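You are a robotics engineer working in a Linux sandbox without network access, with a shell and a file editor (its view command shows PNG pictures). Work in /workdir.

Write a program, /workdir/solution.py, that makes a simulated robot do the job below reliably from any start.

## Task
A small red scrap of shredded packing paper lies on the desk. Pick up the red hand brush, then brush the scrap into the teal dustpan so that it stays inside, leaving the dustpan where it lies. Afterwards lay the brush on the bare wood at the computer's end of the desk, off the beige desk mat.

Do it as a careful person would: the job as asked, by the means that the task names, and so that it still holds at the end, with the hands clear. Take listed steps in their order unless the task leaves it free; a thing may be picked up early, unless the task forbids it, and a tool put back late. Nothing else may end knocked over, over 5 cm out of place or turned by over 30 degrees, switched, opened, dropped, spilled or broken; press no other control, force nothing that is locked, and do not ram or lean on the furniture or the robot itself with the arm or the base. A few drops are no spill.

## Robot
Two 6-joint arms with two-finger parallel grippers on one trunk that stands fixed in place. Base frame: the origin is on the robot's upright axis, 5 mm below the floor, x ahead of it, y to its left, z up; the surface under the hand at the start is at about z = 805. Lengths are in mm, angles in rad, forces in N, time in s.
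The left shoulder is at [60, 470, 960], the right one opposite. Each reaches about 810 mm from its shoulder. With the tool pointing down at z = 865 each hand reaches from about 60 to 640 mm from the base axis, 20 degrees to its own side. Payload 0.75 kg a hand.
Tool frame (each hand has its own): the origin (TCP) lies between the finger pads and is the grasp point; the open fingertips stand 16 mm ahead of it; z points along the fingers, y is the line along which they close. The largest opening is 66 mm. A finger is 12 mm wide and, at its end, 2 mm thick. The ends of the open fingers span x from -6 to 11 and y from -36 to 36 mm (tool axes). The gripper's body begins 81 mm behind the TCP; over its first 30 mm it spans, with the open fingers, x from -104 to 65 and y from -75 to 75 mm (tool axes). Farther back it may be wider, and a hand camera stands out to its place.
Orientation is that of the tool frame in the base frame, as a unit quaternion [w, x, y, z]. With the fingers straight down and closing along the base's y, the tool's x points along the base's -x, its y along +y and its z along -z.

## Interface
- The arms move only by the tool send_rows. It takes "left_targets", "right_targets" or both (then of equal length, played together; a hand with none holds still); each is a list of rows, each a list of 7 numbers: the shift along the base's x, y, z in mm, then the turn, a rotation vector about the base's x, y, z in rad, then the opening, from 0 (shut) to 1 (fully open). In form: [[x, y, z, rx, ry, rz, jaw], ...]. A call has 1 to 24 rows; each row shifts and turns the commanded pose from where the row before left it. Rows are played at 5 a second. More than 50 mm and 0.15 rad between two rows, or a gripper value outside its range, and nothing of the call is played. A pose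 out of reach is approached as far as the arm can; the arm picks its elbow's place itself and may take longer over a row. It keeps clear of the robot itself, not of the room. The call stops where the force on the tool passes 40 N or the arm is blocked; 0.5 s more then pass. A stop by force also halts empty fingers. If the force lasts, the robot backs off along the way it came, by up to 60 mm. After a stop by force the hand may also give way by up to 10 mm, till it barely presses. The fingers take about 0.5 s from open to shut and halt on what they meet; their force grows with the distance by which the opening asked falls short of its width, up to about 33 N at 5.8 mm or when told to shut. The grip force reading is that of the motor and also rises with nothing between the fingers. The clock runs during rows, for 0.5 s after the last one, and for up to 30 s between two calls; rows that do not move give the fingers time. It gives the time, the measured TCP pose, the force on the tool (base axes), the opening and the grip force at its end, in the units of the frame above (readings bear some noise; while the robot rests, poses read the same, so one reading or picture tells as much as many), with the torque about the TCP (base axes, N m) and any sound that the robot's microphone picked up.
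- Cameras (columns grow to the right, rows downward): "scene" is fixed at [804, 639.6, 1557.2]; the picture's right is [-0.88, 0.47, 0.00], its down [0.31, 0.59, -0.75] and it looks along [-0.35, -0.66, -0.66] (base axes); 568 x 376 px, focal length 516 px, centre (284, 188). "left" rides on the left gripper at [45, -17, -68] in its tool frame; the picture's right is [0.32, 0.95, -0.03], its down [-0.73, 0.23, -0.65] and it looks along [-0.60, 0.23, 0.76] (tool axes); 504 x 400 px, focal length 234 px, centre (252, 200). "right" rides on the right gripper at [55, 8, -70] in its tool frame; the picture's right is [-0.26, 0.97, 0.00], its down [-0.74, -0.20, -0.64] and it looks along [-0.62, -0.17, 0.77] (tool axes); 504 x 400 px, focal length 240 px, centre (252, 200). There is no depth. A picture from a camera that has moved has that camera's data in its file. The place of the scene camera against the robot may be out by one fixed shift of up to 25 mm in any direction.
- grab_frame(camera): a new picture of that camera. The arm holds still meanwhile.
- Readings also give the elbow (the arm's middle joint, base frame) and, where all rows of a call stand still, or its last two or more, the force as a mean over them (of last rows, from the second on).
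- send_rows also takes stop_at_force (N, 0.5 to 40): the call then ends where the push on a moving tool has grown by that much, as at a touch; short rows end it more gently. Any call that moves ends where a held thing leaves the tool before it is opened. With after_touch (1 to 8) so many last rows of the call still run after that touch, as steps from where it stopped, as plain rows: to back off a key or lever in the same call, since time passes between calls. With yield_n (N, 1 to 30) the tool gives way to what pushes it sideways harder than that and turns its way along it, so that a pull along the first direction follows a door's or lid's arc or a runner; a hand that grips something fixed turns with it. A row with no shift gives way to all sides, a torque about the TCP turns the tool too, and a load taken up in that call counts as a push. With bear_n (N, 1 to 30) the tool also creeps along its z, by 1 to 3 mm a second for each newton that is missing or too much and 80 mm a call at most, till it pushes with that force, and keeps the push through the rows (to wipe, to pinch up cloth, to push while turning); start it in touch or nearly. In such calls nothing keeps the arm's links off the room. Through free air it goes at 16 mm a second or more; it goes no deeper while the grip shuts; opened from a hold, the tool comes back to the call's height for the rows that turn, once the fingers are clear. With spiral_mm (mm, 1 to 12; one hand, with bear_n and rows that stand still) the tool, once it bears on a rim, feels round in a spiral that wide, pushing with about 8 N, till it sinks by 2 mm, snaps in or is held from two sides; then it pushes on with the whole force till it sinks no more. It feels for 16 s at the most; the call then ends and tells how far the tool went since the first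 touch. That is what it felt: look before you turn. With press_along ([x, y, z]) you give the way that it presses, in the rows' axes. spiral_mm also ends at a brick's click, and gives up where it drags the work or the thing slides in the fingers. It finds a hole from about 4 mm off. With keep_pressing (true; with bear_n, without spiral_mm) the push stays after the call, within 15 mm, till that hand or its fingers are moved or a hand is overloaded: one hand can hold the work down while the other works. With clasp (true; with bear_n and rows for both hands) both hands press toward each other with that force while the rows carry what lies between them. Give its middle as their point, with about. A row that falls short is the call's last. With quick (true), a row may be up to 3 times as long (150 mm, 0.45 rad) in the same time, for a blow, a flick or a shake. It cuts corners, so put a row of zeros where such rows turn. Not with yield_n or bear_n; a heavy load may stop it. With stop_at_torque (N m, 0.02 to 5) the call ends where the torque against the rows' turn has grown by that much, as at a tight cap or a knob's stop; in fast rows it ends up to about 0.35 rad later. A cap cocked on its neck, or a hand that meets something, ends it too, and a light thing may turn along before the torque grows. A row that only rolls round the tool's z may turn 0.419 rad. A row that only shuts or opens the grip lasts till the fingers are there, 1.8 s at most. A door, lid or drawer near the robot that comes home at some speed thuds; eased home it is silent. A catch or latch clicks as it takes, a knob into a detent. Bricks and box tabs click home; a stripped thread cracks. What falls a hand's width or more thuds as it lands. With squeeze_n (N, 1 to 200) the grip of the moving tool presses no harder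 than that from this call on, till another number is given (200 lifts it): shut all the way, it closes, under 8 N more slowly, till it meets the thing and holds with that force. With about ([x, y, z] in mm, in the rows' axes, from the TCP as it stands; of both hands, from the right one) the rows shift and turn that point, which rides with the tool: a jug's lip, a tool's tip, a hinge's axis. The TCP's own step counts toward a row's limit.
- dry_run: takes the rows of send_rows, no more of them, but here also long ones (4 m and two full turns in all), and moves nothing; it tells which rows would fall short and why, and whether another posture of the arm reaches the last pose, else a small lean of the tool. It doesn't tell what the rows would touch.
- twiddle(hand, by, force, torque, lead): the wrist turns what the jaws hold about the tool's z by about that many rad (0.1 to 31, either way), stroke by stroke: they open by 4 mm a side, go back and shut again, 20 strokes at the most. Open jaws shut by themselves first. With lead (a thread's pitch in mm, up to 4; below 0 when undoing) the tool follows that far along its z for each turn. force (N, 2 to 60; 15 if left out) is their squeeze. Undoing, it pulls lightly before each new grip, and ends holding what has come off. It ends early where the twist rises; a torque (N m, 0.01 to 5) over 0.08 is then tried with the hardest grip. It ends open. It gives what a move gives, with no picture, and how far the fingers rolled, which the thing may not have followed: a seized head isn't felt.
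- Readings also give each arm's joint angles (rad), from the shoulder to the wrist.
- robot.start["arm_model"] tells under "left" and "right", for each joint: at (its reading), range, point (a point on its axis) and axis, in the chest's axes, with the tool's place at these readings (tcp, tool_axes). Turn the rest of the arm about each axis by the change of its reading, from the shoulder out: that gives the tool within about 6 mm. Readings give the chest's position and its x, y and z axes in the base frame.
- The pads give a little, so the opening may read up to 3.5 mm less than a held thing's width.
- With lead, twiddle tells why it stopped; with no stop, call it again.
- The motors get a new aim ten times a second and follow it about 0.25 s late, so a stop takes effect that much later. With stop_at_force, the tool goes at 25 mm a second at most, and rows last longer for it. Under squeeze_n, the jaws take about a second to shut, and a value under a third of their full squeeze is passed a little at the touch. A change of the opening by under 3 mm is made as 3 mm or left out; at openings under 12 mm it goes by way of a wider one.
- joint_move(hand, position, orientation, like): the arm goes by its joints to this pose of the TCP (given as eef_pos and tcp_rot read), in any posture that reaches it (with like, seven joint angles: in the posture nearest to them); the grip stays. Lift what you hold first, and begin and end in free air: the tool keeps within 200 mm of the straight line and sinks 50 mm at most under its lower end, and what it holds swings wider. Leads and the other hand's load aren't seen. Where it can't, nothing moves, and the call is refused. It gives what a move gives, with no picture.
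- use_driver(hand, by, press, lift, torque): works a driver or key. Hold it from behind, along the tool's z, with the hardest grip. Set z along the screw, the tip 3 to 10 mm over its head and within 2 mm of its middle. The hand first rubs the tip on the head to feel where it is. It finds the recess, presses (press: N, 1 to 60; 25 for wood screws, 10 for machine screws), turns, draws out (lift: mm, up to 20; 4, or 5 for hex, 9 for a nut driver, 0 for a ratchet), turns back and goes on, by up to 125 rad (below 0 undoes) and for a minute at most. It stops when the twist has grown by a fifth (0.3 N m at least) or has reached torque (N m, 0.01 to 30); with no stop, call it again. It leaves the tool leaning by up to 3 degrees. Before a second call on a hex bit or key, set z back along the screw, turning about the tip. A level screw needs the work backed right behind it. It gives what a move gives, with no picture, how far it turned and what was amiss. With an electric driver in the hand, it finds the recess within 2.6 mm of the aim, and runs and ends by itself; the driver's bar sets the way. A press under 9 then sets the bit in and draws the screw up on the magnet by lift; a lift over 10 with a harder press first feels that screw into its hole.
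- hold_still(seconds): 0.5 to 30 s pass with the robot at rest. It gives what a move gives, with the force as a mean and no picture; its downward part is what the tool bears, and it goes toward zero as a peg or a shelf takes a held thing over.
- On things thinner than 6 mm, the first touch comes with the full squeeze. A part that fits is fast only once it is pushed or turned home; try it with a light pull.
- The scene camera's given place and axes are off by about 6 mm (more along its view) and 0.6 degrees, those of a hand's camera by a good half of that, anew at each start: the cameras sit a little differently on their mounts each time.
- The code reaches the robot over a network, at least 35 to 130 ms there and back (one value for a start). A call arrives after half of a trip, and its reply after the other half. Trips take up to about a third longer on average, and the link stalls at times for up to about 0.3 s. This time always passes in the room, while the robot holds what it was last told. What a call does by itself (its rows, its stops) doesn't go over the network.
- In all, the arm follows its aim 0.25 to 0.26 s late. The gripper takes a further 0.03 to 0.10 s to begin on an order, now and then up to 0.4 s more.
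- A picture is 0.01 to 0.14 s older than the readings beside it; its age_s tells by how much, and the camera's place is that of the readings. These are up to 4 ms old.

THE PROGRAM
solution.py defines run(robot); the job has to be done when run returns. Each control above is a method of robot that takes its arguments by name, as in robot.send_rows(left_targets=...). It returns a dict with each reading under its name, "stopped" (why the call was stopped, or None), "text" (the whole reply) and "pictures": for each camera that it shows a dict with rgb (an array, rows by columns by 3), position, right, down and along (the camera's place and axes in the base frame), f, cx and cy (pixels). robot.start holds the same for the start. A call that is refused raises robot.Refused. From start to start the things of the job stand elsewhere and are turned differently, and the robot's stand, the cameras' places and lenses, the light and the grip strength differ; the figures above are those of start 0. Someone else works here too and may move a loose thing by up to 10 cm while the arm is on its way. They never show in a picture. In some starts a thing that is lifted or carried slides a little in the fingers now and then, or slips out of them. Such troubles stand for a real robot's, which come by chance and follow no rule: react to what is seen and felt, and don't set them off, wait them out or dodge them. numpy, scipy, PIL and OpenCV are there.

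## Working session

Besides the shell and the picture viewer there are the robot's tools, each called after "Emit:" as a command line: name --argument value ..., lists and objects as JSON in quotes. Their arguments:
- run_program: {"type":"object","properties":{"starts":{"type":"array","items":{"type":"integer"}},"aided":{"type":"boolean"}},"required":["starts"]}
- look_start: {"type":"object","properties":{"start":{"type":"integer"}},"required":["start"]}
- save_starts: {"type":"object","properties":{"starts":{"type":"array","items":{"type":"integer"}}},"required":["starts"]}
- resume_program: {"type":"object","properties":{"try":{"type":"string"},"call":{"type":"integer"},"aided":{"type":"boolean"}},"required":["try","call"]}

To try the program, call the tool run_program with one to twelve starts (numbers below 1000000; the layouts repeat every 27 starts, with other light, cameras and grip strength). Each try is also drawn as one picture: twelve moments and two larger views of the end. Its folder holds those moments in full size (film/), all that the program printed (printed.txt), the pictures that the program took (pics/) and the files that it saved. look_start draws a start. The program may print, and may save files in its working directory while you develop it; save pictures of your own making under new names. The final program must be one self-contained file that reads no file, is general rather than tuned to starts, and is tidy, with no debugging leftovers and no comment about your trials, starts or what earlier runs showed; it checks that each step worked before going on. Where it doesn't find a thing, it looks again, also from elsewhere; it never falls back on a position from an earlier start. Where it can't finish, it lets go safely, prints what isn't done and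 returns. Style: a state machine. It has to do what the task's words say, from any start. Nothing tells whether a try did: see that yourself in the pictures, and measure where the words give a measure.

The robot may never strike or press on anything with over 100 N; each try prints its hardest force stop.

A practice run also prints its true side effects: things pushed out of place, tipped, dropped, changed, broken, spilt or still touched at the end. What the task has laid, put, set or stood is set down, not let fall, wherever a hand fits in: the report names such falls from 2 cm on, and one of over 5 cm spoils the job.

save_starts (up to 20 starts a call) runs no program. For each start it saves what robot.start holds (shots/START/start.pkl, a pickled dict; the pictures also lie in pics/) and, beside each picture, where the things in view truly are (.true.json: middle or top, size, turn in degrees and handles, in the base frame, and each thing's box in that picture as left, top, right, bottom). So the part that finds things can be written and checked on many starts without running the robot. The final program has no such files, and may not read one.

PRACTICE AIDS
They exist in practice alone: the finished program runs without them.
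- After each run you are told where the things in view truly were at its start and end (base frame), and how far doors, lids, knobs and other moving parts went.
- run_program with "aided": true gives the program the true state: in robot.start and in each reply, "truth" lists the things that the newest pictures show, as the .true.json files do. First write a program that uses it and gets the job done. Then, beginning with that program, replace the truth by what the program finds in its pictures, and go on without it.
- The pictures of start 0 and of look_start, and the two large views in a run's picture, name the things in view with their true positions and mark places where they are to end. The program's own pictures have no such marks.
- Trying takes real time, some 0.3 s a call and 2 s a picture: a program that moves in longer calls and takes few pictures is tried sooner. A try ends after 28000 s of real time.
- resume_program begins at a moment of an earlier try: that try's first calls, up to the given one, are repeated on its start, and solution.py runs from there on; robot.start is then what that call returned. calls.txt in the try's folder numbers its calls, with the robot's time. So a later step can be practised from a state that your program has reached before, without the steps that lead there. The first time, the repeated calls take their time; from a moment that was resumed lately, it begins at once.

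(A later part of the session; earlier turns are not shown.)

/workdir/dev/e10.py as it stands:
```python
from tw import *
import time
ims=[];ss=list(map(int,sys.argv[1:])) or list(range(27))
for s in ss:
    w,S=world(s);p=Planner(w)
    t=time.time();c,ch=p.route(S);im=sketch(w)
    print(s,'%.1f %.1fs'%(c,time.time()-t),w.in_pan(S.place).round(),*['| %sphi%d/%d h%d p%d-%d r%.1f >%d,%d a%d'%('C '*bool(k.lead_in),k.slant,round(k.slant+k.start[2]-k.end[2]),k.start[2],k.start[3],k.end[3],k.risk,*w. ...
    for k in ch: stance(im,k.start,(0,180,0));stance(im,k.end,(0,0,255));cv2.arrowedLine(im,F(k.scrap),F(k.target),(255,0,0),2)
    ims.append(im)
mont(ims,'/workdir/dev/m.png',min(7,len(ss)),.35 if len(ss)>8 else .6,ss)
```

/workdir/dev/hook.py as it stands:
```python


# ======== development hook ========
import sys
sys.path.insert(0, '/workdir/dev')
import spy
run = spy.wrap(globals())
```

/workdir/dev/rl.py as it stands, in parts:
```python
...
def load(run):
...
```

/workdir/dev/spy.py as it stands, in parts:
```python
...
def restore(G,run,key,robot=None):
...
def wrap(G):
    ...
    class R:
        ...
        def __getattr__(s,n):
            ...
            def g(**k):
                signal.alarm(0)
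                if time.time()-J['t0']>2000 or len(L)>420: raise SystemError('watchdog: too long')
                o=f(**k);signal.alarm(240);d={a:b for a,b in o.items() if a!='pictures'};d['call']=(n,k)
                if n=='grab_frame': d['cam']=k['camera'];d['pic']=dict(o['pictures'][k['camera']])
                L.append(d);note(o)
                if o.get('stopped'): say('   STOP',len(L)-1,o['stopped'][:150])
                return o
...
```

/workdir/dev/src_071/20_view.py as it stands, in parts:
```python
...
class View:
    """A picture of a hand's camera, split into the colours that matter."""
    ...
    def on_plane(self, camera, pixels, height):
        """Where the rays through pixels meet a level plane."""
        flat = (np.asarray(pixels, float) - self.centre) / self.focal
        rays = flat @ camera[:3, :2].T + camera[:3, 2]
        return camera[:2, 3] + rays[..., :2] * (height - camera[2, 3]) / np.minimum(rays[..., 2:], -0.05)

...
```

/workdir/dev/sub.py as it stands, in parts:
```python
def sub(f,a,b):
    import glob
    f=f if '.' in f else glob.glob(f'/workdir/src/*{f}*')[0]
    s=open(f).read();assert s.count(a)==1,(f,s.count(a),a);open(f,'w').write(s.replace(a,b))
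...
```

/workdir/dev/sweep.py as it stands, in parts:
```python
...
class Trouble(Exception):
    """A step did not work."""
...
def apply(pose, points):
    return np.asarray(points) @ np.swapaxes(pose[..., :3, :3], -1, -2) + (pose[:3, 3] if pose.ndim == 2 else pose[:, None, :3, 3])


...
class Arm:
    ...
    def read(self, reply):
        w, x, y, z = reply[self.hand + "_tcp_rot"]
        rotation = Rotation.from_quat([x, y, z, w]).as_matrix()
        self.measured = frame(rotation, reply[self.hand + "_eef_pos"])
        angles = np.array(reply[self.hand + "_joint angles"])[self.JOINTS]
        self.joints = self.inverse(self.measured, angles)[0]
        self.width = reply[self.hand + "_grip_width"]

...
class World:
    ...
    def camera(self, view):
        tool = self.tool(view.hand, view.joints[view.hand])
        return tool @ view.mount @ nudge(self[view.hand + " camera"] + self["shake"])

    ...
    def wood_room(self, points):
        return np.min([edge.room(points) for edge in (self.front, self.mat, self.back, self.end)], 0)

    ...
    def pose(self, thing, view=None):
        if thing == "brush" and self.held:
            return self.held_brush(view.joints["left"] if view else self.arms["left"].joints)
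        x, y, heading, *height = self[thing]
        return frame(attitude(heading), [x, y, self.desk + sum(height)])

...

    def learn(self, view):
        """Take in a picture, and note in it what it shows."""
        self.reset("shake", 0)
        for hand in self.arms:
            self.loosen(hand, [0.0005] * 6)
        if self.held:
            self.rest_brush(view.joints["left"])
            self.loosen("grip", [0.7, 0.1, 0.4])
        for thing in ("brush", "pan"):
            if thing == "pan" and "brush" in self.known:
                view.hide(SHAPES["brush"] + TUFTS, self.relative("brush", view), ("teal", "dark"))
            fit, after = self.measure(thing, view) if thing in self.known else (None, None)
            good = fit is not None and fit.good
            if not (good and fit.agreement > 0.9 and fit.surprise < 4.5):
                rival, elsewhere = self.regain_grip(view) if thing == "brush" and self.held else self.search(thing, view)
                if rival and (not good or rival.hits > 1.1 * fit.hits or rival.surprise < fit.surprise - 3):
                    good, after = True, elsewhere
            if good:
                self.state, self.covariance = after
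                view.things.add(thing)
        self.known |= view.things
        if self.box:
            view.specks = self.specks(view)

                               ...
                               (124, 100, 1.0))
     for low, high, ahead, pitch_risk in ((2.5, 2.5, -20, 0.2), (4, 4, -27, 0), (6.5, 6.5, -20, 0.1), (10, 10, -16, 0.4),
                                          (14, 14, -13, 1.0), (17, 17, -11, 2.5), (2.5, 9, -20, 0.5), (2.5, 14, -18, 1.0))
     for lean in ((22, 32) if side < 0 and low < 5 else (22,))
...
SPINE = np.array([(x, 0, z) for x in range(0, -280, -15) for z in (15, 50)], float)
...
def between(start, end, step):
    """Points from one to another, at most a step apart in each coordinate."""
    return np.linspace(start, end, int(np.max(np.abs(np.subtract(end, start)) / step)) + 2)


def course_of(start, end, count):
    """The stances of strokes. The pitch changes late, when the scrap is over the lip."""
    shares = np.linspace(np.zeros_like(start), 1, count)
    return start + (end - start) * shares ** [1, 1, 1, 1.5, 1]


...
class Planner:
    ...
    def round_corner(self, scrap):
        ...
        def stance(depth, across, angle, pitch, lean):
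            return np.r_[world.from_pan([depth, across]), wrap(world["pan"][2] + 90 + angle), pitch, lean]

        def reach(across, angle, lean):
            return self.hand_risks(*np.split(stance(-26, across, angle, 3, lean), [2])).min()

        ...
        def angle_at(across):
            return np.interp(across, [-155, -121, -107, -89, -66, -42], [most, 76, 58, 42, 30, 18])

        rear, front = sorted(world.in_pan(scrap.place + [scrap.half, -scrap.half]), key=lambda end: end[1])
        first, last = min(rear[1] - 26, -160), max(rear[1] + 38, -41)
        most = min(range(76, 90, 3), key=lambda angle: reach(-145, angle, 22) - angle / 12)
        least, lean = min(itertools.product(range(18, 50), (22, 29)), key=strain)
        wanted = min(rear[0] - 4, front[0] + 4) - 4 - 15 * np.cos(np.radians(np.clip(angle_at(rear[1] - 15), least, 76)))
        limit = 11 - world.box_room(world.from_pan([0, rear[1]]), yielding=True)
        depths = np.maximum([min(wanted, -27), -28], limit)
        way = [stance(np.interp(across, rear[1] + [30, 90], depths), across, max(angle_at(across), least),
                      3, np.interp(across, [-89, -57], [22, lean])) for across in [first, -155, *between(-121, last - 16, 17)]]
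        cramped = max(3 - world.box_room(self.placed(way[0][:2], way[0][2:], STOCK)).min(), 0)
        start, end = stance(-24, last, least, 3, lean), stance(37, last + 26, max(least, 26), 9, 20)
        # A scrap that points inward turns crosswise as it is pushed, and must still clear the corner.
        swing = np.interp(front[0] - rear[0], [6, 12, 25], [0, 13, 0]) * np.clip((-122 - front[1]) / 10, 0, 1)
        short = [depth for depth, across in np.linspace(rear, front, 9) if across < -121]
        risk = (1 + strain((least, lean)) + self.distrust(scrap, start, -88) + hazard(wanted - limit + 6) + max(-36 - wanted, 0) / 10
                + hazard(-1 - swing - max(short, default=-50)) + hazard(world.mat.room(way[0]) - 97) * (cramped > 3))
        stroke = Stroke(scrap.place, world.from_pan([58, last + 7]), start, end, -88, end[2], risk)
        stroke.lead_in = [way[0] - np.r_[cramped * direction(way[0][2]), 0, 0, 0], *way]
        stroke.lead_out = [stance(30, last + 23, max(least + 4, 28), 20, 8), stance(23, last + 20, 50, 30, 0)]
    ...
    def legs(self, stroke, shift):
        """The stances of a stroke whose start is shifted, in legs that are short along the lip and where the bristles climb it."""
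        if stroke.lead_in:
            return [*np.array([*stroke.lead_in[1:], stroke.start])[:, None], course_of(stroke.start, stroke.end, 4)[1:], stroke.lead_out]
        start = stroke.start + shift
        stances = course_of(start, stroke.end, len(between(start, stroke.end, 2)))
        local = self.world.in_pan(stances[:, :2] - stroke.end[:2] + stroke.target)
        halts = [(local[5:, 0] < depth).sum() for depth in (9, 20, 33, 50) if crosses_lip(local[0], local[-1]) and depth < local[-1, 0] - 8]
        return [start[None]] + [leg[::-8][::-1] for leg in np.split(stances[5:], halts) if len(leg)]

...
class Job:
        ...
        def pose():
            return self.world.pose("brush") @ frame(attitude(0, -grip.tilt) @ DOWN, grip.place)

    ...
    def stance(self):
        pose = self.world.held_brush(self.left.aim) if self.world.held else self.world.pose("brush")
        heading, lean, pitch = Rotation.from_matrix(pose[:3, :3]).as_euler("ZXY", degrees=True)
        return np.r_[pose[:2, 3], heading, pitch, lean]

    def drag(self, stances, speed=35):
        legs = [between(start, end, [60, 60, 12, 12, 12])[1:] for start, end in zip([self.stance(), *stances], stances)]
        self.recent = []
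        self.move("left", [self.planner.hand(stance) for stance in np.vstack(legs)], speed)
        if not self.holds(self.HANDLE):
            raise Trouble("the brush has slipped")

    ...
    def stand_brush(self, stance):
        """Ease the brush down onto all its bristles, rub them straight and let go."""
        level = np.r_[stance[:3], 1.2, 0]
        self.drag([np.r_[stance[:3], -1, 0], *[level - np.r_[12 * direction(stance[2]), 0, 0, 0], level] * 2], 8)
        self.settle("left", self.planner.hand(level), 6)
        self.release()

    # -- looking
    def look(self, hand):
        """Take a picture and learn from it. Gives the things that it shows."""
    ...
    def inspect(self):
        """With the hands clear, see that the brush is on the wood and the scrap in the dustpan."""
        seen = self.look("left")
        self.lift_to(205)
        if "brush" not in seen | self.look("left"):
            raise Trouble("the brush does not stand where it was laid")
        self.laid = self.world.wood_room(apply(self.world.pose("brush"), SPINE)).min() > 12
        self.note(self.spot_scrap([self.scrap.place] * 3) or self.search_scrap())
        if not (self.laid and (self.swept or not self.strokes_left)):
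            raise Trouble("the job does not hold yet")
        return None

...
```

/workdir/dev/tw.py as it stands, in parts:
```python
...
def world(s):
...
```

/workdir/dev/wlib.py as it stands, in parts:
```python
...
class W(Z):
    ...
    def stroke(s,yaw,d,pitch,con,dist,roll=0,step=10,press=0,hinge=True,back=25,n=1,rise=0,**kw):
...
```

```bash
cd /workdir/dev && cat build.py; ls -t *.py | head -30 | tr '\n' ' '; grep -l "restore(" *.py | tr '\n' ' '; sed -n 192,200p ../runs/071_start664/calls.txt | cut -c1-200; python - <<'E'
import pickle,numpy as np
L=pickle.load(open('/workdir/runs/071_start664/log.pkl','rb'))
for n in range(190,199):
    o=L[n]
    if 'left_eef_pos' in o: print(n,o['t'],o['left_eef_pos'],o['left_contact_force'],o['left_wrist_torque'],o['left_grip_width'],o['left_finger_force'],[k for k in o if 'sound' in k or 'heard' in k], [ (t['centre'],t['yaw'],t['tilt']) for t in (o['truth']['things'] if isinstance(o['truth'],dict) else o['truth']) if t['name']=='hand brush'])
E
```

```text
import glob,sys,shutil
src=''.join(open(f).read() for f in sorted(glob.glob('/workdir/src/*.py')))
open('/workdir/dev/sweep.py','w').write(src)
if 'final' in sys.argv: open('/workdir/solution.py','w').write(src)
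elif 'dev' in sys.argv: open('/workdir/solution.py','w').write(src+open('/workdir/dev/hook.py').read())
e72.py e71.py e70.py e64.py e63.py spy.py sweep.py ed.py e69.py e68.py e67.py e66.py e65.py e62.py e61.py e58.py e60.py e59.py tw.py e49.py e10.py e57.py corner.py par.py e56.py hook3.py e50.py e55.py old_061.py e54.py corner.py e33.py e39.py e44.py e49.py e50.py e55.py e57.py e62.py e63.py e64.py e65.py e68.py e69.py spy.py 192 442.1 s send_rows
193 442.2 s grab_frame
194 444.8 s send_rows
195 445.7 s send_rows
196 447.1 s send_rows
197 448.5 s send_rows
198 449.9 s send_rows
199 451.3 s send_rows
200 452.4 s send_rows
190 435.6 [349.1, -10.4, 884.4] [-9.0, 21.5, -2.7] [-0.39, 0.22, -0.13] 21.6 25.3 [] [([478.0, -18.0, 848.0], -4.0, 1)]
191 441.3 [350.2, -11.4, 884.9] [-9.1, 22.1, -2.8] [-0.42, 0.19, -0.13] 21.6 25.2 [] [([479.0, -19.0, 849.0], -3.0, 1)]
192 442.1 [350.3, -11.4, 885.0] [-8.9, 23.4, -2.1] [-0.43, 0.14, -0.18] 21.6 25.1 [] [([479.0, -19.0, 849.0], -3.0, 1)]
194 444.8 [347.7, -11.7, 893.5] [-10.8, 20.2, -2.0] [0.34, 0.47, 0.25] 21.6 24.7 [] [([475.0, -19.0, 853.0], -3.0, 3)]
195 445.7 [348.7, -12.2, 893.7] [-10.9, 21.3, -1.1] [0.26, 0.38, 0.16] 21.6 25.2 [] [([477.0, -20.0, 853.0], -3.0, 3)]
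196 447.1 [350.6, -13.8, 896.7] [-9.6, 20.3, -1.4] [-0.36, 0.01, -0.07] 27.6 0.1 [] [([486.0, 52.0, 838.0], -8.0, 177)]
197 448.5 [350.7, -13.8, 896.7] [-4.9, 8.9, 1.3] [0.06, 0.06, 0.07] 33.6 0.0 [] [([486.0, 52.0, 838.0], -8.0, 177)]
198 449.9 [350.8, -13.7, 896.7] [-3.9, 9.2, 0.8] [0.04, 0.07, 0.03] 41.6 0.0 [] [([486.0, 52.0, 838.0], -8.0, 177)]
```

```bash
cd /workdir && cat > solution.py <<'E'
import numpy as np
def run(robot):
    def show(tag,o):
        tr=o['truth'];tr=tr['things'] if isinstance(tr,dict) else tr
        print(tag,o['left_eef_pos'],np.round(o['left_joint angles'][4:],3),o['left_grip_width'],[(t['centre'],t['yaw'],t['tilt']) for t in tr if t['name']=='hand brush'])
    show('s',robot.start)
    for k in range(2): show('hold',robot.send_rows(left_targets=[[0]*7]*5))
    for w in (25,28,31,34,42,66): show(w,robot.send_rows(left_targets=[[0]*6+[w/66]]))
E
```

```text
(no output)
```

Emit:
resume_program --try "071_start664" --call 195 --aided true

```text
start 664: the program ran to its end; ended at 456 s after 8 calls; force stops 0; side effects: none; picture: runs/072_start664/film.png
truly, at the start (base frame, mm): hand brush middle [416.0, 133.0, 847.0], turned -93.0 degrees; paper shred middle [329.0, 21.0, 807.0], turned 57.0 degrees; dustpan top [541.0, -218.0, 811.0], turned 0.0 degrees; dustpan middle [503.0, -218.0, 837.0], turned 0.0 degrees; mouse middle [573.0, 246.0, 829.0], turned -105.0 degrees; computer glass door middle [469.0, -520.0, 931.0], turned to 0.0 degrees (shut 0.0, open 100.0); desk keyboard second control key middle [571.0, 393.0, 835.0], slid to -0.0 (shut 0.0, open 4.0)
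truly, at the end (base frame, mm): hand brush middle [482.0, 34.0, 838.0], turned -5.0 degrees; paper shred middle [513.0, -283.0, 812.0], turned -46.0 degrees; dustpan top [526.0, -237.0, 812.0], turned -2.0 degrees; standing desk right end top [493.0, -132.0, 807.0], turned -93.0 degrees; dustpan middle [488.0, -236.0, 839.0], turned -2.0 degrees; mini radio tuning dial middle [802.0, 49.0, 1018.0], turned to 0.0 degrees (shut 0.0, open 270.0); mini radio power button middle [810.0, 38.0, 984.0], slid to -0.0 (shut 0.0, open 2.0); mouse middle [573.0, 246.0, 830.0], turned -105.0 degrees; keycap box middle [830.0, -138.0, 861.0], turned -85.0 degrees; mini radio middle [843.0, 71.0, 1003.0], turned -93.0 degrees; computer glass door middle [469.0, -520.0, 931.0], turned to 0.0 degrees (shut 0.0, open 100.0); monitor power button middle [795.0, 154.0, 1019.0], slid to -0.0 (shut 0.0, open 2.0)
truly, parts that move: computer glass door turns from 0 (shut) to 100 (open) degrees: 0 at the start, 0 to 0 on the way, 0 at the end; desk keyboard second control key slides from 0 (shut) to 4 (open) mm: -0 at the start, -0 to -0 on the way, -0 at the end; desk keyboard second shift key slides from 0 (shut) to 4 (open) mm: -0 at the start, -0 to -0 on the way, -0 at the end; monitor power button slides from 0 (shut) to 2 (open) mm: -0 at the start, -0 to -0 on the way, -0 at the end; desk keyboard quote key slides from 0 (shut) to 4 (open) mm: -0 at the start, -0 to -0 on the way, -0 at the end; desk keyboard semicolon key slides from 0 (shut) to 4 (open) mm: -0 at the start, -0 to -0 on the way, -0 at the end; mini radio tuning dial turns from 0 (shut) to 270 (open) degrees: 0 at the start, 0 to 0 on the way, 0 at the end; desk keyboard p key slides from 0 (shut) to 4 (open) mm: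 -0 at the start, -0 to -0 on the way, -0 at the end
s [348.8, -12.1, 893.7] [-0.356  1.098  1.262] 21.6 [([477.0, -20.0, 853.0], -3.0, 3)]
hold [348.9, -12.0, 893.7] [-0.356  1.098  1.262] 21.6 [([477.0, -20.0, 853.0], -3.0, 3)]
hold [349.0, -12.0, 893.8] [-0.356  1.098  1.262] 21.6 [([477.0, -20.0, 853.0], -3.0, 3)]
25 [350.6, -13.5, 896.6] [-0.361  1.098  1.262] 24.6 [([482.0, 34.0, 838.0], -5.0, 177)]
28 [350.6, -13.5, 896.6] [-0.361  1.098  1.262] 27.6 [([482.0, 34.0, 838.0], -5.0, 177)]
31 [350.6, -13.5, 896.6] [-0.361  1.098  1.262] 30.6 [([482.0, 34.0, 838.0], -5.0, 177)]
34 [350.6, -13.5, 896.6] [-0.361  1.098  1.262] 33.6 [([482.0, 34.0, 838.0], -5.0, 177)]
42 [350.6, -13.5, 896.6] [-0.361  1.098  1.262] 41.6 [([482.0, 34.0, 838.0], -5.0, 177)]
66 [350.6, -13.5, 896.6] [-0.361  1.098  1.262] 65.6 [([482.0, 34.0, 838.0], -5.0, 177)]
```

```bash
cd /workdir && cat > solution.py <<'E'
import numpy as np
def run(robot):
    def show(tag,o):
        tr=o['truth'];tr=tr['things'] if isinstance(tr,dict) else tr
        print(tag,o['left_eef_pos'],o['left_grip_width'],[(t['centre'],t['yaw'],t['tilt']) for t in tr if t['name']=='hand brush'])
    robot.grab_frame(camera='left')
    for k in range(3): show('down',robot.send_rows(left_targets=[[0,0,-4,0,0,0,0]]*2))
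    robot.grab_frame(camera='left')
    for w in (28,66): show(w,robot.send_rows(left_targets=[[0]*6+[w/66]]))
E
```

```text
(no output)
```

Emit:
resume_program --try "071_start664" --call 195 --aided true

```text
start 664: the program ran to its end; ended at 451 s after 7 calls; force stops 0; side effects: none; picture: runs/073_start664/film.png
truly, at the start (base frame, mm): hand brush middle [416.0, 133.0, 847.0], turned -93.0 degrees; paper shred middle [329.0, 21.0, 807.0], turned 57.0 degrees; dustpan top [541.0, -218.0, 811.0], turned 0.0 degrees; dustpan middle [503.0, -218.0, 837.0], turned 0.0 degrees; mouse middle [573.0, 246.0, 829.0], turned -105.0 degrees; computer glass door middle [469.0, -520.0, 931.0], turned to 0.0 degrees (shut 0.0, open 100.0); desk keyboard second control key middle [571.0, 393.0, 835.0], slid to -0.0 (shut 0.0, open 4.0)
truly, at the end (base frame, mm): hand brush middle [481.0, -25.0, 846.0], turned -3.0 degrees; paper shred middle [513.0, -283.0, 812.0], turned -46.0 degrees; dustpan top [526.0, -237.0, 812.0], turned -2.0 degrees; standing desk right end top [493.0, -132.0, 807.0], turned -93.0 degrees; dustpan middle [488.0, -236.0, 839.0], turned -2.0 degrees; mini radio tuning dial middle [802.0, 49.0, 1018.0], turned to 0.0 degrees (shut 0.0, open 270.0); mouse middle [573.0, 246.0, 830.0], turned -105.0 degrees; mini radio power button middle [810.0, 38.0, 984.0], slid to -0.0 (shut 0.0, open 2.0); keycap box middle [830.0, -138.0, 861.0], turned -85.0 degrees; mini radio middle [843.0, 71.0, 1003.0], turned -93.0 degrees; computer glass door middle [469.0, -520.0, 931.0], turned to 0.0 degrees (shut 0.0, open 100.0); toadstool figure middle [838.0, 71.0, 1106.0], turned -73.0 degrees; monitor power button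 middle [795.0, 154.0, 1019.0], slid to -0.0 (shut 0.0, open 2.0)
truly, parts that move: computer glass door turns from 0 (shut) to 100 (open) degrees: 0 at the start, 0 to 0 on the way, 0 at the end; desk keyboard second control key slides from 0 (shut) to 4 (open) mm: -0 at the start, -0 to -0 on the way, -0 at the end; mini radio tuning dial turns from 0 (shut) to 270 (open) degrees: 0 at the start, 0 to 0 on the way, 0 at the end; mini radio power button slides from 0 (shut) to 2 (open) mm: -0 at the start, -0 to -0 on the way, -0 at the end; monitor power button slides from 0 (shut) to 2 (open) mm: -0 at the start, -0 to -0 on the way, -0 at the end
down [350.3, -13.4, 890.6] 21.6 [([478.0, -22.0, 852.0], -3.0, 2)]
down [351.2, -15.9, 886.2] 21.6 [([480.0, -24.0, 849.0], -3.0, 2)]
down [351.6, -16.4, 879.9] 21.6 [([480.0, -25.0, 846.0], -3.0, 1)]
28 [351.7, -16.4, 878.5] 27.6 [([481.0, -25.0, 846.0], -3.0, 0)]
66 [351.7, -15.8, 877.3] 65.6 [([481.0, -25.0, 846.0], -3.0, 0)]
```

```bash
cd /workdir/dev && cat > ed.py <<'E'
from sub import *
sub('plan','''((2.5, 2.5, -20, 0.2), (4, 4, -27, 0), (6.5, 6.5, -20, 0.1), (10, 10, -16, 0.4),
                                          (14, 14, -13, 1.0), (17, 17, -11, 2.5), (2.5, 9, -20, 0.5), (2.5, 14, -18, 1.0))''',
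'''((4, 4, -27, 0), (6.5, 6.5, -20, 0.1), (10, 10, -16, 0.4), (14, 14, -13, 1.0),
                                          (17, 17, -11, 2.5), (4, 9, -22, 0.5), (4, 14, -19, 1.0))''')
sub('plan','''        way = [stance(np.interp(across, rear[1] + [30, 90], depths), across, max(angle_at(across), least),
                      3, np.interp(across, [-89, -57], [22, lean])) for across in [first, -155, *between(-121, last - 16, 17)]]
''','''        pitch = 4.5 + 2 * (sum(bool(failure.lead_in) for _, failure in self.failures) % 3)
        way = [stance(np.interp(across, rear[1] + [30, 90], depths), across, max(angle_at(across), least),
                      np.interp(across, [-107, -74], [3.5, pitch]), np.interp(across, [-89, -57], [22, lean]))
               for across in [first, -155, *between(-121, last - 16, 17)]]
''')
sub('plan','stance(-24, last, least, 3, lean), stance(37, last + 26, max(least, 26), 9, 20)','stance(-25, last, least, pitch, lean), stance(38, last + 26, max(least, 26), pitch + 5.5, 20)')
sub('plan','stance(-26, across, angle, 3, lean)','stance(-26, across, angle, 4, lean)')
sub('plan','''            return [*np.array([*stroke.lead_in[1:], stroke.start])[:, None], course_of(stroke.start, stroke.end, 4)[1:], stroke.lead_out]''',
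'''            return [*np.array(stroke.lead_in)[1:, None], course_of(stroke.start, stroke.end, 5), stroke.lead_out]''')
sub('job','''        """Ease the brush down onto all its bristles, rub them straight and let go."""
        level = np.r_[stance[:3], 1.2, 0]
        self.drag([np.r_[stance[:3], -1, 0], *[level''','''        """Ease the brush down onto all its bristles, rub them straight and let go.

        A handle that has worked its way to the fingertips would drop unguided, so it is set down more firmly.
        """
        level = np.r_[stance[:3], np.interp(self.world["grip"][2], [68, 76], [1, -1]), 0]
        self.drag([np.r_[stance[:3], -1, 0], *[level''')
sub('job','''        if "brush" not in seen | self.look("left"):
            raise Trouble("the brush does not stand where it was laid")
        self.laid = self.world.wood_room(apply(self.world.pose("brush"), SPINE)).min() > 12
''','''        standing = "brush" in seen | self.look("left")
        brush = apply(self.world.pose("brush"), SPINE) if standing else self.world.toppled_brush(self.recent[-1])
        self.laid = self.world.wood_room(brush).min() > (12 if standing else 0)
''')
sub('world','''    def learn(self, view):''','''    def toppled_brush(self, view):
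        """The places of the desk that the brush covers in a picture, when it has rolled off its bristles."""
        labels, _ = ndimage.label(view.masks["red"])
        sizes = np.bincount(labels.ravel(), minlength=2)[1:]
        if sizes.max() < 1000:
            raise Trouble("the brush is not where it was laid")
        return view.on_plane(self.camera(view), np.argwhere(labels == sizes.argmax() + 1)[:, ::-1], self.desk + 15)

    def learn(self, view):''')
E
python ed.py && grep -n "masks" ../src/20_view.py | head -5; sed -i 's/>2000 or len(L)>420/>1500 or len(L)>330/' spy.py; python build.py dev; cat > e73.py <<'E'
import sys,pickle,numpy as np
sys.path.insert(0,'/workdir/dev')
import sweep,spy
from sweep import *
for run,k,n in (('071_start664',200,203),('071_start667',184,187)):
    job=spy.restore(vars(sweep),run,(k,'inspect'));L=pickle.load(open(f'/workdir/runs/{run}/log.pkl','rb'))
    for a in job.arms.values(): a.read(L[n-1])
    v=View('left',L[n]['pic'],job.arms);p=job.world.toppled_brush(v);print(len(p),p.mean(0),job.world.wood_room(p).min())
E
python e73.py; python e10.py 2 3 13 16 19 23 24 25 | cut -c1-220
```

```text
43:        self.masks = {
48:        self.outlines = {colour: self.outline(mask) for colour, mask in self.masks.items()}
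3835 [419.0693143   65.38111785] 17.31154205547452
2751 [451.6317379  -48.85456681] 123.77152534876416
2 11.5 4.7s [376. -89.] | phi100/100 h-64 p4-4 r1.7 >255,-178 a37 | phi0/0 h-4 p12-12 r0.9 >-15,-160 a86 | C phi-88/-94 h-71 p4-10 r1.1 >58,-34 a116 | phi180/180 h-21 p30-30 r1.5 >115,-45 a69
3 13.2 3.4s [410. -62.] | phi100/100 h-68 p4-4 r0.0 >255,-178 a177 | phi0/0 h-8 p12-12 r2.6 >-15,-160 a86 | C phi-88/-91 h-72 p4-10 r1.8 >58,-34 a116 | phi180/180 h-33 p22-22 r1.8 >98,-45 a61
13 11.7 5.3s [ 381. -144.] | phi88/88 h-82 p4-4 r0.0 >255,-178 a107 | phi0/0 h-13 p12-12 r1.0 >-15,-160 a86 | C phi-88/-91 h-77 p4-10 r1.6 >58,-34 a116 | phi180/180 h-38 p22-22 r2.5 >98,-45 a61
16 11.2 4.6s [ 346. -239.] | phi8/8 h-49 p12-12 r0.7 >255,-160 a40 | phi8/8 h-8 p12-12 r1.1 >-15,-160 a82 | C phi-88/-94 h-70 p4-10 r1.3 >58,-34 a116 | phi180/180 h-28 p22-22 r1.6 >98,-45 a61
19 14.7 4.4s [347. -47.] | phi88/88 h-68 p10-10 r2.6 >255,-84 a113 | phi88/88 h0 p10-10 r0.9 >255,-178 a113 | phi0/0 h-5 p12-12 r0.9 >-15,-160 a86 | C phi-88/-94 h-72 p4-10 r1.2 >58,-34 a116 | phi180/180 h-30 p30-30 r1.4
23 13.7 3.7s [ 413. -102.] | phi88/88 h-83 p10-10 r0.6 >255,-178 a117 | phi0/0 h-24 p12-12 r1.0 >-15,-160 a86 | C phi-88/-88 h-83 p4-10 r3.9 >58,-34 a118 | phi180/180 h-49 p22-22 r1.5 >98,-45 a61
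24 9.5 3.5s [ 306. -140.] | phi88/88 h-53 p4-4 r0.0 >255,-178 a60 | phi0/0 h-5 p12-12 r0.9 >-15,-160 a86 | C phi-88/-96 h-74 p4-10 r1.1 >58,-34 a116 | phi180/180 h-30 p30-30 r1.0 >98,-45 a61
25 13.4 2.9s [398.  -4.] | phi88/88 h-37 p6-6 r1.1 >255,-178 a142 | phi0/0 h-6 p12-12 r1.8 >-15,-146 a83 | C phi-88/-95 h-71 p4-10 r1.6 >58,-34 a116 | phi180/180 h-28 p22-22 r1.5 >98,-45 a61
```

Emit:
run_program --starts '[704,705,715,718,721,725,726,727]' --aided true

```text
start 704: the program ran to its end; ended at 236 s after 110 calls; force stops 0; side effects: none; picture: runs/074_start704/film.png
truly, at the start (base frame, mm): hand brush middle [471.0, 200.0, 837.0], turned -90.0 degrees; paper shred middle [333.0, -1.0, 796.0], turned 36.0 degrees; dustpan top [574.0, -95.0, 800.0], turned -1.0 degrees; standing desk right end top [559.0, -61.0, 795.0], turned -90.0 degrees; desk sitting height button middle [291.0, -162.0, 732.0], slid to -0.0 (shut 0.0, open 2.0); desk down button middle [291.0, -133.0, 732.0], slid to -0.0 (shut 0.0, open 2.0); desk standing height button middle [291.0, -191.0, 732.0], slid to -0.0 (shut 0.0, open 2.0); desk up button middle [292.0, -104.0, 732.0], slid to -0.0 (shut 0.0, open 2.0); dustpan middle [536.0, -94.0, 827.0], turned -1.0 degrees; computer glass door middle [552.0, -450.0, 920.0], turned to 0.0 degrees (shut 0.0, open 100.0)
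truly, at the end (base frame, mm): hand brush middle [545.0, 80.0, 834.0], turned -1.0 degrees; paper shred middle [603.0, -81.0, 801.0], turned -100.0 degrees; dustpan top [572.0, -98.0, 800.0], turned -2.0 degrees; standing desk right end top [559.0, -61.0, 796.0], turned -90.0 degrees; dustpan middle [534.0, -97.0, 827.0], turned -2.0 degrees; mouse middle [623.0, 320.0, 818.0], turned -102.0 degrees; mini radio tuning dial middle [860.0, 133.0, 1006.0], turned to 0.0 degrees (shut 0.0, open 270.0); mini radio power button middle [868.0, 122.0, 972.0], slid to -0.0 (shut 0.0, open 2.0); computer glass door middle [552.0, -450.0, 920.0], turned to 0.0 degrees (shut 0.0, open 100.0); keycap box middle [902.0, -47.0, 849.0], turned -91.0 degrees; monitor power button middle [849.0, 237.0, 1007.0], slid to -0.0 (shut 0.0, open 2.0); toadstool figure middle [896.0, 156.0, 1095.0], turned -70.0 degrees
truly, parts that move: desk sitting height button slides from 0 (shut) to 2 (open) mm: -0 at the start, -0 to -0 on the way, -0 at the end; desk down button slides from 0 (shut) to 2 (open) mm: -0 at the start, -0 to -0 on the way, -0 at the end; desk standing height button slides from 0 (shut) to 2 (open) mm: -0 at the start, -0 to -0 on the way, -0 at the end; desk up button slides from 0 (shut) to 2 (open) mm: -0 at the start, -0 to -0 on the way, -0 at the end; computer glass door turns from 0 (shut) to 100 (open) degrees: 0 at the start, 0 to 0 on the way, 0 at the end; desk keyboard menu key slides from 0 (shut) to 4 (open) mm: -0 at the start, -0 to -0 on the way, -0 at the end; monitor power button slides from 0 (shut) to 2 (open) mm: -0 at the start, -0 to -0 on the way, -0 at the end; mini radio tuning dial turns from 0 (shut) to 270 (open) degrees: 0 at the start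, 0 to 0 on the way, 0 at the end
strokes 4 troubles 0 t 236.3 wall 1059 cpu 48
   -> S[103 -19]  TRUE S[103 -18 a82 t0] dpan[-2 -3 -1] berr[-1 1 z1 y-0.3] gap 88/108

start 705: the program ran to its end; ended at 353 s after 169 calls; force stops 0; side effects: hand brush is still touched; picture: runs/074_start705/film.png
truly, at the start (base frame, mm): hand brush middle [458.0, 174.0, 845.0], turned -91.0 degrees; paper shred middle [339.0, -84.0, 804.0], turned -8.0 degrees; dustpan top [609.0, -170.0, 808.0], turned -5.0 degrees; dustpan middle [571.0, -167.0, 835.0], turned -5.0 degrees; computer glass door middle [531.0, -477.0, 928.0], turned to 0.0 degrees (shut 0.0, open 100.0); mouse middle [612.0, 292.0, 826.0], turned -103.0 degrees
truly, at the end (base frame, mm): hand brush middle [628.0, -80.0, 949.0], turned -66.0 degrees; paper shred middle [743.0, -137.0, 806.0], turned -97.0 degrees; standing desk right end top [543.0, -88.0, 804.0], turned -91.0 degrees; dustpan middle [562.0, -184.0, 836.0], turned -7.0 degrees; mini radio tuning dial middle [847.0, 102.0, 1015.0], turned to 0.0 degrees (shut 0.0, open 270.0); mini radio power button middle [854.0, 91.0, 981.0], slid to -0.0 (shut 0.0, open 2.0); keycap box middle [882.0, -81.0, 858.0], turned -95.0 degrees; toadstool figure middle [882.0, 125.0, 1104.0], turned -71.0 degrees; monitor power button middle [837.0, 206.0, 1016.0], slid to -0.0 (shut 0.0, open 2.0); mini radio middle [887.0, 125.0, 1000.0], turned -91.0 degrees; computer glass door middle [531.0, -477.0, 928.0], turned to 0.0 degrees (shut 0.0, open 100.0); mouse scroll wheel middle [639.0, 279.0, 834.0], turned to 0.0 degrees (shut 0.0, open 360.0); mouse middle [612.0, 292.0, 827.0], turned -103.0 degrees; spare keyboard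 middle [830.0, 256.0, 894.0], turned -91.0 degrees; computer middle [760.0, -502.0, 913.0], turned -91.0 degrees
truly, parts that move: computer glass door turns from 0 (shut) to 100 (open) degrees: 0 at the start, 0 to 0 on the way, 0 at the end; desk keyboard menu key slides from 0 (shut) to 4 (open) mm: -0 at the start, -0 to -0 on the way, -0 at the end; desk keyboard function key slides from 0 (shut) to 4 (open) mm: -0 at the start, -0 to -0 on the way, -0 at the end; monitor power button slides from 0 (shut) to 2 (open) mm: -0 at the start, -0 to -0 on the way, -0 at the end; desk keyboard slash key slides from 0 (shut) to 4 (open) mm: -0 at the start, -0 to -0 on the way, -0 at the end; mini radio tuning dial turns from 0 (shut) to 270 (open) degrees: 0 at the start, 0 to 0 on the way, 0 at the end; desk keyboard period key slides from 0 (shut) to 4 (open) mm: -0 at the start, -0 to -0 on the way, -0 at the end; desk keyboard l key slides from 0 (shut) to 4 (open) mm: -0 at the start, -0 to -0 on the way, -0 at the end
strokes 5 troubles 0 t 353.3 wall 1519 cpu 51
^^^^^^^^^^^^^^^^^^^^^^^^^^^^^^^^^^^^
  File "solution.py", line 1395, in steadied_drag
    self.move("right",

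start 715: the program ran to its end; ended at 243 s after 123 calls; force stops 0; side effects: none; picture: runs/074_start715/film.png
truly, at the start (base frame, mm): hand brush middle [449.0, 126.0, 832.0], turned -95.0 degrees; paper shred middle [325.0, -43.0, 792.0], turned -66.0 degrees; dustpan top [543.0, -228.0, 795.0], turned -10.0 degrees; dustpan middle [506.0, -221.0, 822.0], turned -10.0 degrees; computer glass door middle [481.0, -529.0, 916.0], turned to 0.0 degrees (shut 0.0, open 100.0)
truly, at the end (base frame, mm): hand brush middle [511.0, -16.0, 830.0], turned -4.0 degrees; paper shred middle [593.0, -173.0, 797.0], turned -168.0 degrees; dustpan top [540.0, -229.0, 796.0], turned -12.0 degrees; standing desk right end top [517.0, -142.0, 791.0], turned -95.0 degrees; dustpan middle [503.0, -221.0, 823.0], turned -12.0 degrees; mini radio tuning dial middle [833.0, 29.0, 1002.0], turned to 0.0 degrees (shut 0.0, open 270.0); keycap box middle [850.0, -153.0, 845.0], turned -94.0 degrees; mini radio power button middle [840.0, 17.0, 968.0], slid to -0.0 (shut 0.0, open 2.0); mouse middle [610.0, 233.0, 814.0], turned -107.0 degrees; mouse scroll wheel middle [637.0, 218.0, 821.0], turned to -0.0 degrees (shut 0.0, open 360.0); mini radio middle [874.0, 49.0, 987.0], turned -95.0 degrees; toadstool figure middle [869.0, 50.0, 1090.0], turned -75.0 degrees; computer glass door middle [481.0, -529.0, 916.0], turned to 0.0 degrees (shut 0.0, open 100.0); monitor power button middle [829.0, 133.0, 1003.0], slid to -0.0 (shut 0.0, open 2.0); spare keyboard middle [825.0, 184.0, 880.0], turned -95.0 degrees
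truly, parts that move: computer glass door turns from 0 (shut) to 100 (open) degrees: 0 at the start, 0 to 0 on the way, 0 at the end; mouse scroll wheel turns from 0 (shut) to 360 (open) degrees: 0 at the start, 0 to 0 on the way, -0 at the end; desk keyboard enter key slides from 0 (shut) to 4 (open) mm: -0 at the start, -0 to -0 on the way, -0 at the end; desk keyboard backslash key slides from 0 (shut) to 4 (open) mm: -0 at the start, -0 to -0 on the way, -0 at the end; desk keyboard backspace key slides from 0 (shut) to 4 (open) mm: -0 at the start, -0 to -0 on the way, -0 at the end; mini radio tuning dial turns from 0 (shut) to 270 (open) degrees: 0 at the start, 0 to 0 on the way, 0 at the end; desk keyboard second control key slides from 0 (shut) to 4 (open) mm: -0 at the start, -0 to -0 on the way, -0 at the end; desk keyboard menu key slides from 0 (shut) to 4 (open) mm: -0 at the start, -0 to -0 on the way, -0 at the end
strokes 3 troubles 0 t 242.5 wall 1122 cpu 42
   -> S[95 -66]  TRUE S[93 -66 a24 t0] dpan[-3 0 -2] berr[-2 0 z1 y0.3] gap 71/72

start 718: the program ran to its end; ended at 287 s after 148 calls; force stops 0; side effects: none; picture: runs/074_start718/film.png
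truly, at the start (base frame, mm): hand brush middle [416.0, 133.0, 847.0], turned -93.0 degrees; paper shred middle [329.0, 21.0, 807.0], turned 57.0 degrees; dustpan top [541.0, -218.0, 811.0], turned 0.0 degrees; standing desk right end top [493.0, -132.0, 806.0], turned -93.0 degrees; dustpan middle [503.0, -218.0, 837.0], turned 0.0 degrees; computer glass door middle [469.0, -520.0, 931.0], turned to 0.0 degrees (shut 0.0, open 100.0); mouse middle [573.0, 246.0, 829.0], turned -105.0 degrees
truly, at the end (base frame, mm): hand brush middle [481.0, -9.0, 845.0], turned 0.0 degrees; paper shred middle [581.0, -159.0, 812.0], turned 102.0 degrees; dustpan top [540.0, -219.0, 812.0], turned -1.0 degrees; standing desk right end top [493.0, -132.0, 807.0], turned -93.0 degrees; dustpan middle [502.0, -218.0, 838.0], turned -1.0 degrees; keycap box middle [830.0, -138.0, 861.0], turned -85.0 degrees; mini radio power button middle [810.0, 38.0, 984.0], slid to -0.0 (shut 0.0, open 2.0); mini radio tuning dial middle [802.0, 49.0, 1018.0], turned to 0.0 degrees (shut 0.0, open 270.0); mouse middle [573.0, 246.0, 830.0], turned -105.0 degrees; mini radio middle [843.0, 71.0, 1003.0], turned -93.0 degrees; computer glass door middle [469.0, -520.0, 931.0], turned to 0.0 degrees (shut 0.0, open 100.0); toadstool figure middle [838.0, 71.0, 1106.0], turned -73.0 degrees; monitor power button middle [795.0, 154.0, 1018.0], slid to -0.0 (shut 0.0, open 2.0); spare keyboard middle [790.0, 204.0, 896.0], turned -93.0 degrees
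truly, parts that move: computer glass door turns from 0 (shut) to 100 (open) degrees: 0 at the start, 0 to 0 on the way, 0 at the end; desk keyboard enter key slides from 0 (shut) to 4 (open) mm: -0 at the start, -0 to -0 on the way, -0 at the end; desk keyboard backslash key slides from 0 (shut) to 4 (open) mm: -0 at the start, -0 to -0 on the way, -0 at the end; monitor power button slides from 0 (shut) to 2 (open) mm: -0 at the start, -0 to -0 on the way, -0 at the end; desk keyboard backspace key slides from 0 (shut) to 4 (open) mm: -0 at the start, -0 to -0 on the way, -0 at the end; mini radio tuning dial turns from 0 (shut) to 270 (open) degrees: 0 at the start, 0 to 0 on the way, 0 at the end; mini radio power button slides from 0 (shut) to 2 (open) mm: -0 at the start, -0 to -0 on the way, -0 at the end; desk keyboard m key slides from 0 (shut) to 4 (open) mm: -0 at the start, -0 to -0 on the way, -0 at the end
strokes 3 troubles 0 t 287.2 wall 1334 cpu 50
   -> S[93 -62]  TRUE S[94 -60 a103 t0] dpan[-1 0 -1] berr[-1 -2 z1 y-0.1] gap 65/67

start 721: the program ran to its end; ended at 295 s after 120 calls; force stops 0; side effects: hand brush is still touched; picture: runs/074_start721/film.png
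truly, at the start (base frame, mm): hand brush middle [418.0, 144.0, 839.0], turned -95.0 degrees; paper shred middle [282.0, -150.0, 799.0], turned -43.0 degrees; dustpan top [494.0, -204.0, 802.0], turned -2.0 degrees; standing desk right end top [485.0, -124.0, 797.0], turned -95.0 degrees; dustpan middle [456.0, -203.0, 829.0], turned -2.0 degrees; mouse middle [580.0, 251.0, 820.0], turned -107.0 degrees; computer glass door middle [447.0, -511.0, 922.0], turned to 0.0 degrees (shut 0.0, open 100.0); desk keyboard second control key middle [583.0, 398.0, 827.0], slid to -0.0 (shut 0.0, open 4.0)
truly, at the end (base frame, mm): 
truly, parts that move: computer glass door turns from 0 (shut) to 100 (open) degrees: 0 at the start, 0 to 0 on the way, 0 at the end; desk keyboard second control key slides from 0 (shut) to 4 (open) mm: -0 at the start, -0 to -0 on the way, -0 at the end; desk keyboard menu key slides from 0 (shut) to 4 (open) mm: -0 at the start, -0 to -0 on the way, -0 at the end; desk keyboard second shift key slides from 0 (shut) to 4 (open) mm: -0 at the start, -0 to -0 on the way, -0 at the end; desk keyboard slash key slides from 0 (shut) to 4 (open) mm: -0 at the start, -0 to -0 on the way, -0 at the end; desk keyboard quote key slides from 0 (shut) to 4 (open) mm: -0 at the start, -0 to -0 on the way, -0 at the end; mini radio tuning dial turns from 0 (shut) to 270 (open) degrees: 0 at the start, 0 to 0 on the way, 0 at the end; desk keyboard period key slides from 0 (shut) to 4 (open) mm: -0 at the start, -0 to -0 on the way, -0 at the end
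strokes 6 troubles 0 t 294.6 wall 1515 cpu 96
 not self.spot_scrap(self.suspects()):
           ~~~~~~~~~~~~~~~^^^^^^^^^^^^^^^^^
  File "solution.py", line

start 725: the program ran to its end; ended at 306 s after 136 calls; force stops 0; side effects: dustpan is still touched; hand brush is still touched; picture: runs/074_start725/film.png
truly, at the start (base frame, mm): hand brush middle [442.0, 166.0, 840.0], turned -93.0 degrees; paper shred middle [322.0, 22.0, 799.0], turned 75.0 degrees; dustpan top [546.0, -173.0, 803.0], turned -21.0 degrees; standing desk right end top [520.0, -98.0, 798.0], turned -93.0 degrees; dustpan middle [511.0, -159.0, 830.0], turned -21.0 degrees; mouse middle [599.0, 280.0, 821.0], turned -105.0 degrees; computer glass door middle [497.0, -487.0, 923.0], turned to 0.0 degrees (shut 0.0, open 100.0)
truly, at the end (base frame, mm): hand brush middle [597.0, -87.0, 862.0], turned -78.0 degrees; paper shred middle [690.0, -178.0, 801.0], turned 97.0 degrees; dustpan top [542.0, -177.0, 804.0], turned -22.0 degrees; standing desk right end top [520.0, -98.0, 799.0], turned -93.0 degrees; dustpan middle [507.0, -162.0, 830.0], turned -22.0 degrees; mouse middle [599.0, 280.0, 822.0], turned -105.0 degrees; computer glass door middle [497.0, -487.0, 923.0], turned to 0.0 degrees (shut 0.0, open 100.0); mini radio tuning dial middle [829.0, 83.0, 1010.0], turned to 0.0 degrees (shut 0.0, open 270.0); keycap box middle [853.0, -105.0, 853.0], turned -100.0 degrees; mini radio middle [870.0, 105.0, 995.0], turned -93.0 degrees; spare keyboard middle [816.0, 238.0, 888.0], turned -93.0 degrees; toadstool figure middle [865.0, 105.0, 1098.0], turned -73.0 degrees; computer middle [725.0, -519.0, 908.0], turned -93.0 degrees; desk keyboard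 second control key middle [597.0, 427.0, 828.0], slid to -0.0 (shut 0.0, open 4.0); desk keyboard backslash key middle [654.0, 428.0, 828.0], slid to -0.0 (shut 0.0, open 4.0); desk keyboard enter key middle [635.0, 436.0, 828.0], slid to -0.0 (shut 0.0, open 4.0)
truly, parts that move: computer glass door turns from 0 (shut) to 100 (open) degrees: 0 at the start, 0 to 0 on the way, 0 at the end; desk keyboard second control key slides from 0 (shut) to 4 (open) mm: -0 at the start, -0 to -0 on the way, -0 at the end; desk keyboard menu key slides from 0 (shut) to 4 (open) mm: -0 at the start, -0 to -0 on the way, -0 at the end; desk keyboard second shift key slides from 0 (shut) to 4 (open) mm: -0 at the start, -0 to -0 on the way, -0 at the end; desk keyboard enter key slides from 0 (shut) to 4 (open) mm: -0 at the start, -0 to -0 on the way, -0 at the end; desk keyboard backslash key slides from 0 (shut) to 4 (open) mm: -0 at the start, -0 to -0 on the way, -0 at the end; desk keyboard slash key slides from 0 (shut) to 4 (open) mm: -0 at the start, -0 to -0 on the way, -0 at the end; desk keyboard backspace key slides from 0 (shut) to 4 (open) mm: -0 at the start, -0 to -0 on the way, -0 at the end
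strokes 5 troubles 0 t 306.3 wall 1502 cpu 50
~~~~~~~~~~~~~~^^^^^^^^^^^^^^^^^^^^^^
  File "solution.py", line 1395, in steadied_drag
    self.move("right",

start 726: the program ran to its end; ended at 205 s after 106 calls; force stops 0; side effects: none; picture: runs/074_start726/film.png
truly, at the start (base frame, mm): hand brush middle [450.0, 258.0, 838.0], turned -88.0 degrees; paper shred middle [407.0, 94.0, 797.0], turned -122.0 degrees; dustpan top [575.0, -52.0, 801.0], turned -2.0 degrees; standing desk right end top [550.0, 2.0, 796.0], turned -88.0 degrees; desk down button middle [287.0, -83.0, 733.0], slid to -0.0 (shut 0.0, open 2.0); desk up button middle [285.0, -54.0, 733.0], slid to -0.0 (shut 0.0, open 2.0); desk standing height button middle [289.0, -141.0, 733.0], slid to -0.0 (shut 0.0, open 2.0); dustpan middle [537.0, -51.0, 827.0], turned -2.0 degrees; computer glass door middle [561.0, -388.0, 921.0], turned to 0.0 degrees (shut 0.0, open 100.0)
truly, at the end (base frame, mm): hand brush middle [523.0, 136.0, 835.0], turned 2.0 degrees; paper shred middle [625.0, -8.0, 802.0], turned 174.0 degrees; dustpan top [571.0, -55.0, 802.0], turned -3.0 degrees; standing desk right end top [550.0, 2.0, 797.0], turned -88.0 degrees; dustpan middle [533.0, -54.0, 828.0], turned -3.0 degrees; mouse middle [597.0, 385.0, 819.0], turned -100.0 degrees; computer glass door middle [561.0, -388.0, 921.0], turned to 0.0 degrees (shut 0.0, open 100.0); mini radio tuning dial middle [843.0, 209.0, 1007.0], turned to 0.0 degrees (shut 0.0, open 270.0); keycap box middle [877.0, 20.0, 850.0], turned -75.0 degrees; mini radio power button middle [851.0, 199.0, 973.0], slid to -0.0 (shut 0.0, open 2.0)
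truly, parts that move: desk down button slides from 0 (shut) to 2 (open) mm: -0 at the start, -0 to -0 on the way, -0 at the end; desk up button slides from 0 (shut) to 2 (open) mm: -0 at the start, -0 to -0 on the way, -0 at the end; desk standing height button slides from 0 (shut) to 2 (open) mm: -0 at the start, -0 to -0 on the way, -0 at the end; computer glass door turns from 0 (shut) to 100 (open) degrees: 0 at the start, 0 to 0 on the way, 0 at the end; mini radio tuning dial turns from 0 (shut) to 270 (open) degrees: 0 at the start, 0 to 0 on the way, 0 at the end; desk keyboard backspace key slides from 0 (shut) to 4 (open) mm: -0 at the start, -0 to -0 on the way, -0 at the end; desk keyboard second control key slides from 0 (shut) to 4 (open) mm: -0 at the start, -0 to -0 on the way, -0 at the end; desk keyboard menu key slides from 0 (shut) to 4 (open) mm: -0 at the start, -0 to -0 on the way, -0 at the end
strokes 3 troubles 0 t 204.9 wall 870 cpu 33
   -> S[81 -50]  TRUE S[82 -51 a177 t180] dpan[-4 -3 -1] berr[-1 0 z2 y0.2] gap 74/72

start 727: the program ran to its end; ended at 314 s after 147 calls; force stops 0; side effects: hand brush is still touched; picture: runs/074_start727/film.png
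truly, at the start (base frame, mm): hand brush middle [417.0, 163.0, 847.0], turned -90.0 degrees; paper shred middle [323.0, -169.0, 807.0], turned -1.0 degrees; dustpan top [587.0, -173.0, 810.0], turned 0.0 degrees; standing desk right end top [506.0, -98.0, 805.0], turned -90.0 degrees; dustpan middle [549.0, -173.0, 837.0], turned 0.0 degrees; computer glass door middle [498.0, -487.0, 930.0], turned to 0.0 degrees (shut 0.0, open 100.0); mouse middle [570.0, 283.0, 828.0], turned -102.0 degrees
truly, at the end (base frame, mm): 
truly, parts that move: computer glass door turns from 0 (shut) to 100 (open) degrees: 0 at the start, 0 to 0 on the way, 0 at the end; monitor power button slides from 0 (shut) to 2 (open) mm: -0 at the start, -0 to -0 on the way, -0 at the end; desk keyboard enter key slides from 0 (shut) to 4 (open) mm: -0 at the start, -0 to -0 on the way, -0 at the end; mini radio tuning dial turns from 0 (shut) to 270 (open) degrees: 0 at the start, 0 to 0 on the way, 0 at the end; desk keyboard backslash key slides from 0 (shut) to 4 (open) mm: -0 at the start, -0 to -0 on the way, -0 at the end; mini radio power button slides from 0 (shut) to 2 (open) mm: -0 at the start, -0 to -0 on the way, -0 at the end; desk keyboard backspace key slides from 0 (shut) to 4 (open) mm: -0 at the start, -0 to -0 on the way, -0 at the end; mouse scroll wheel turns from 0 (shut) to 360 (open) degrees: 0 at the start, 0 to 0 on the way, -0 at the end
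strokes 8 troubles 0 t 313.6 wall 1515 cpu 54

    self.move("left", [self.planner.hand(stance) for stance in np.vstack(legs)], speed)
    ~~~~~~~~~^^^^^^^^
```

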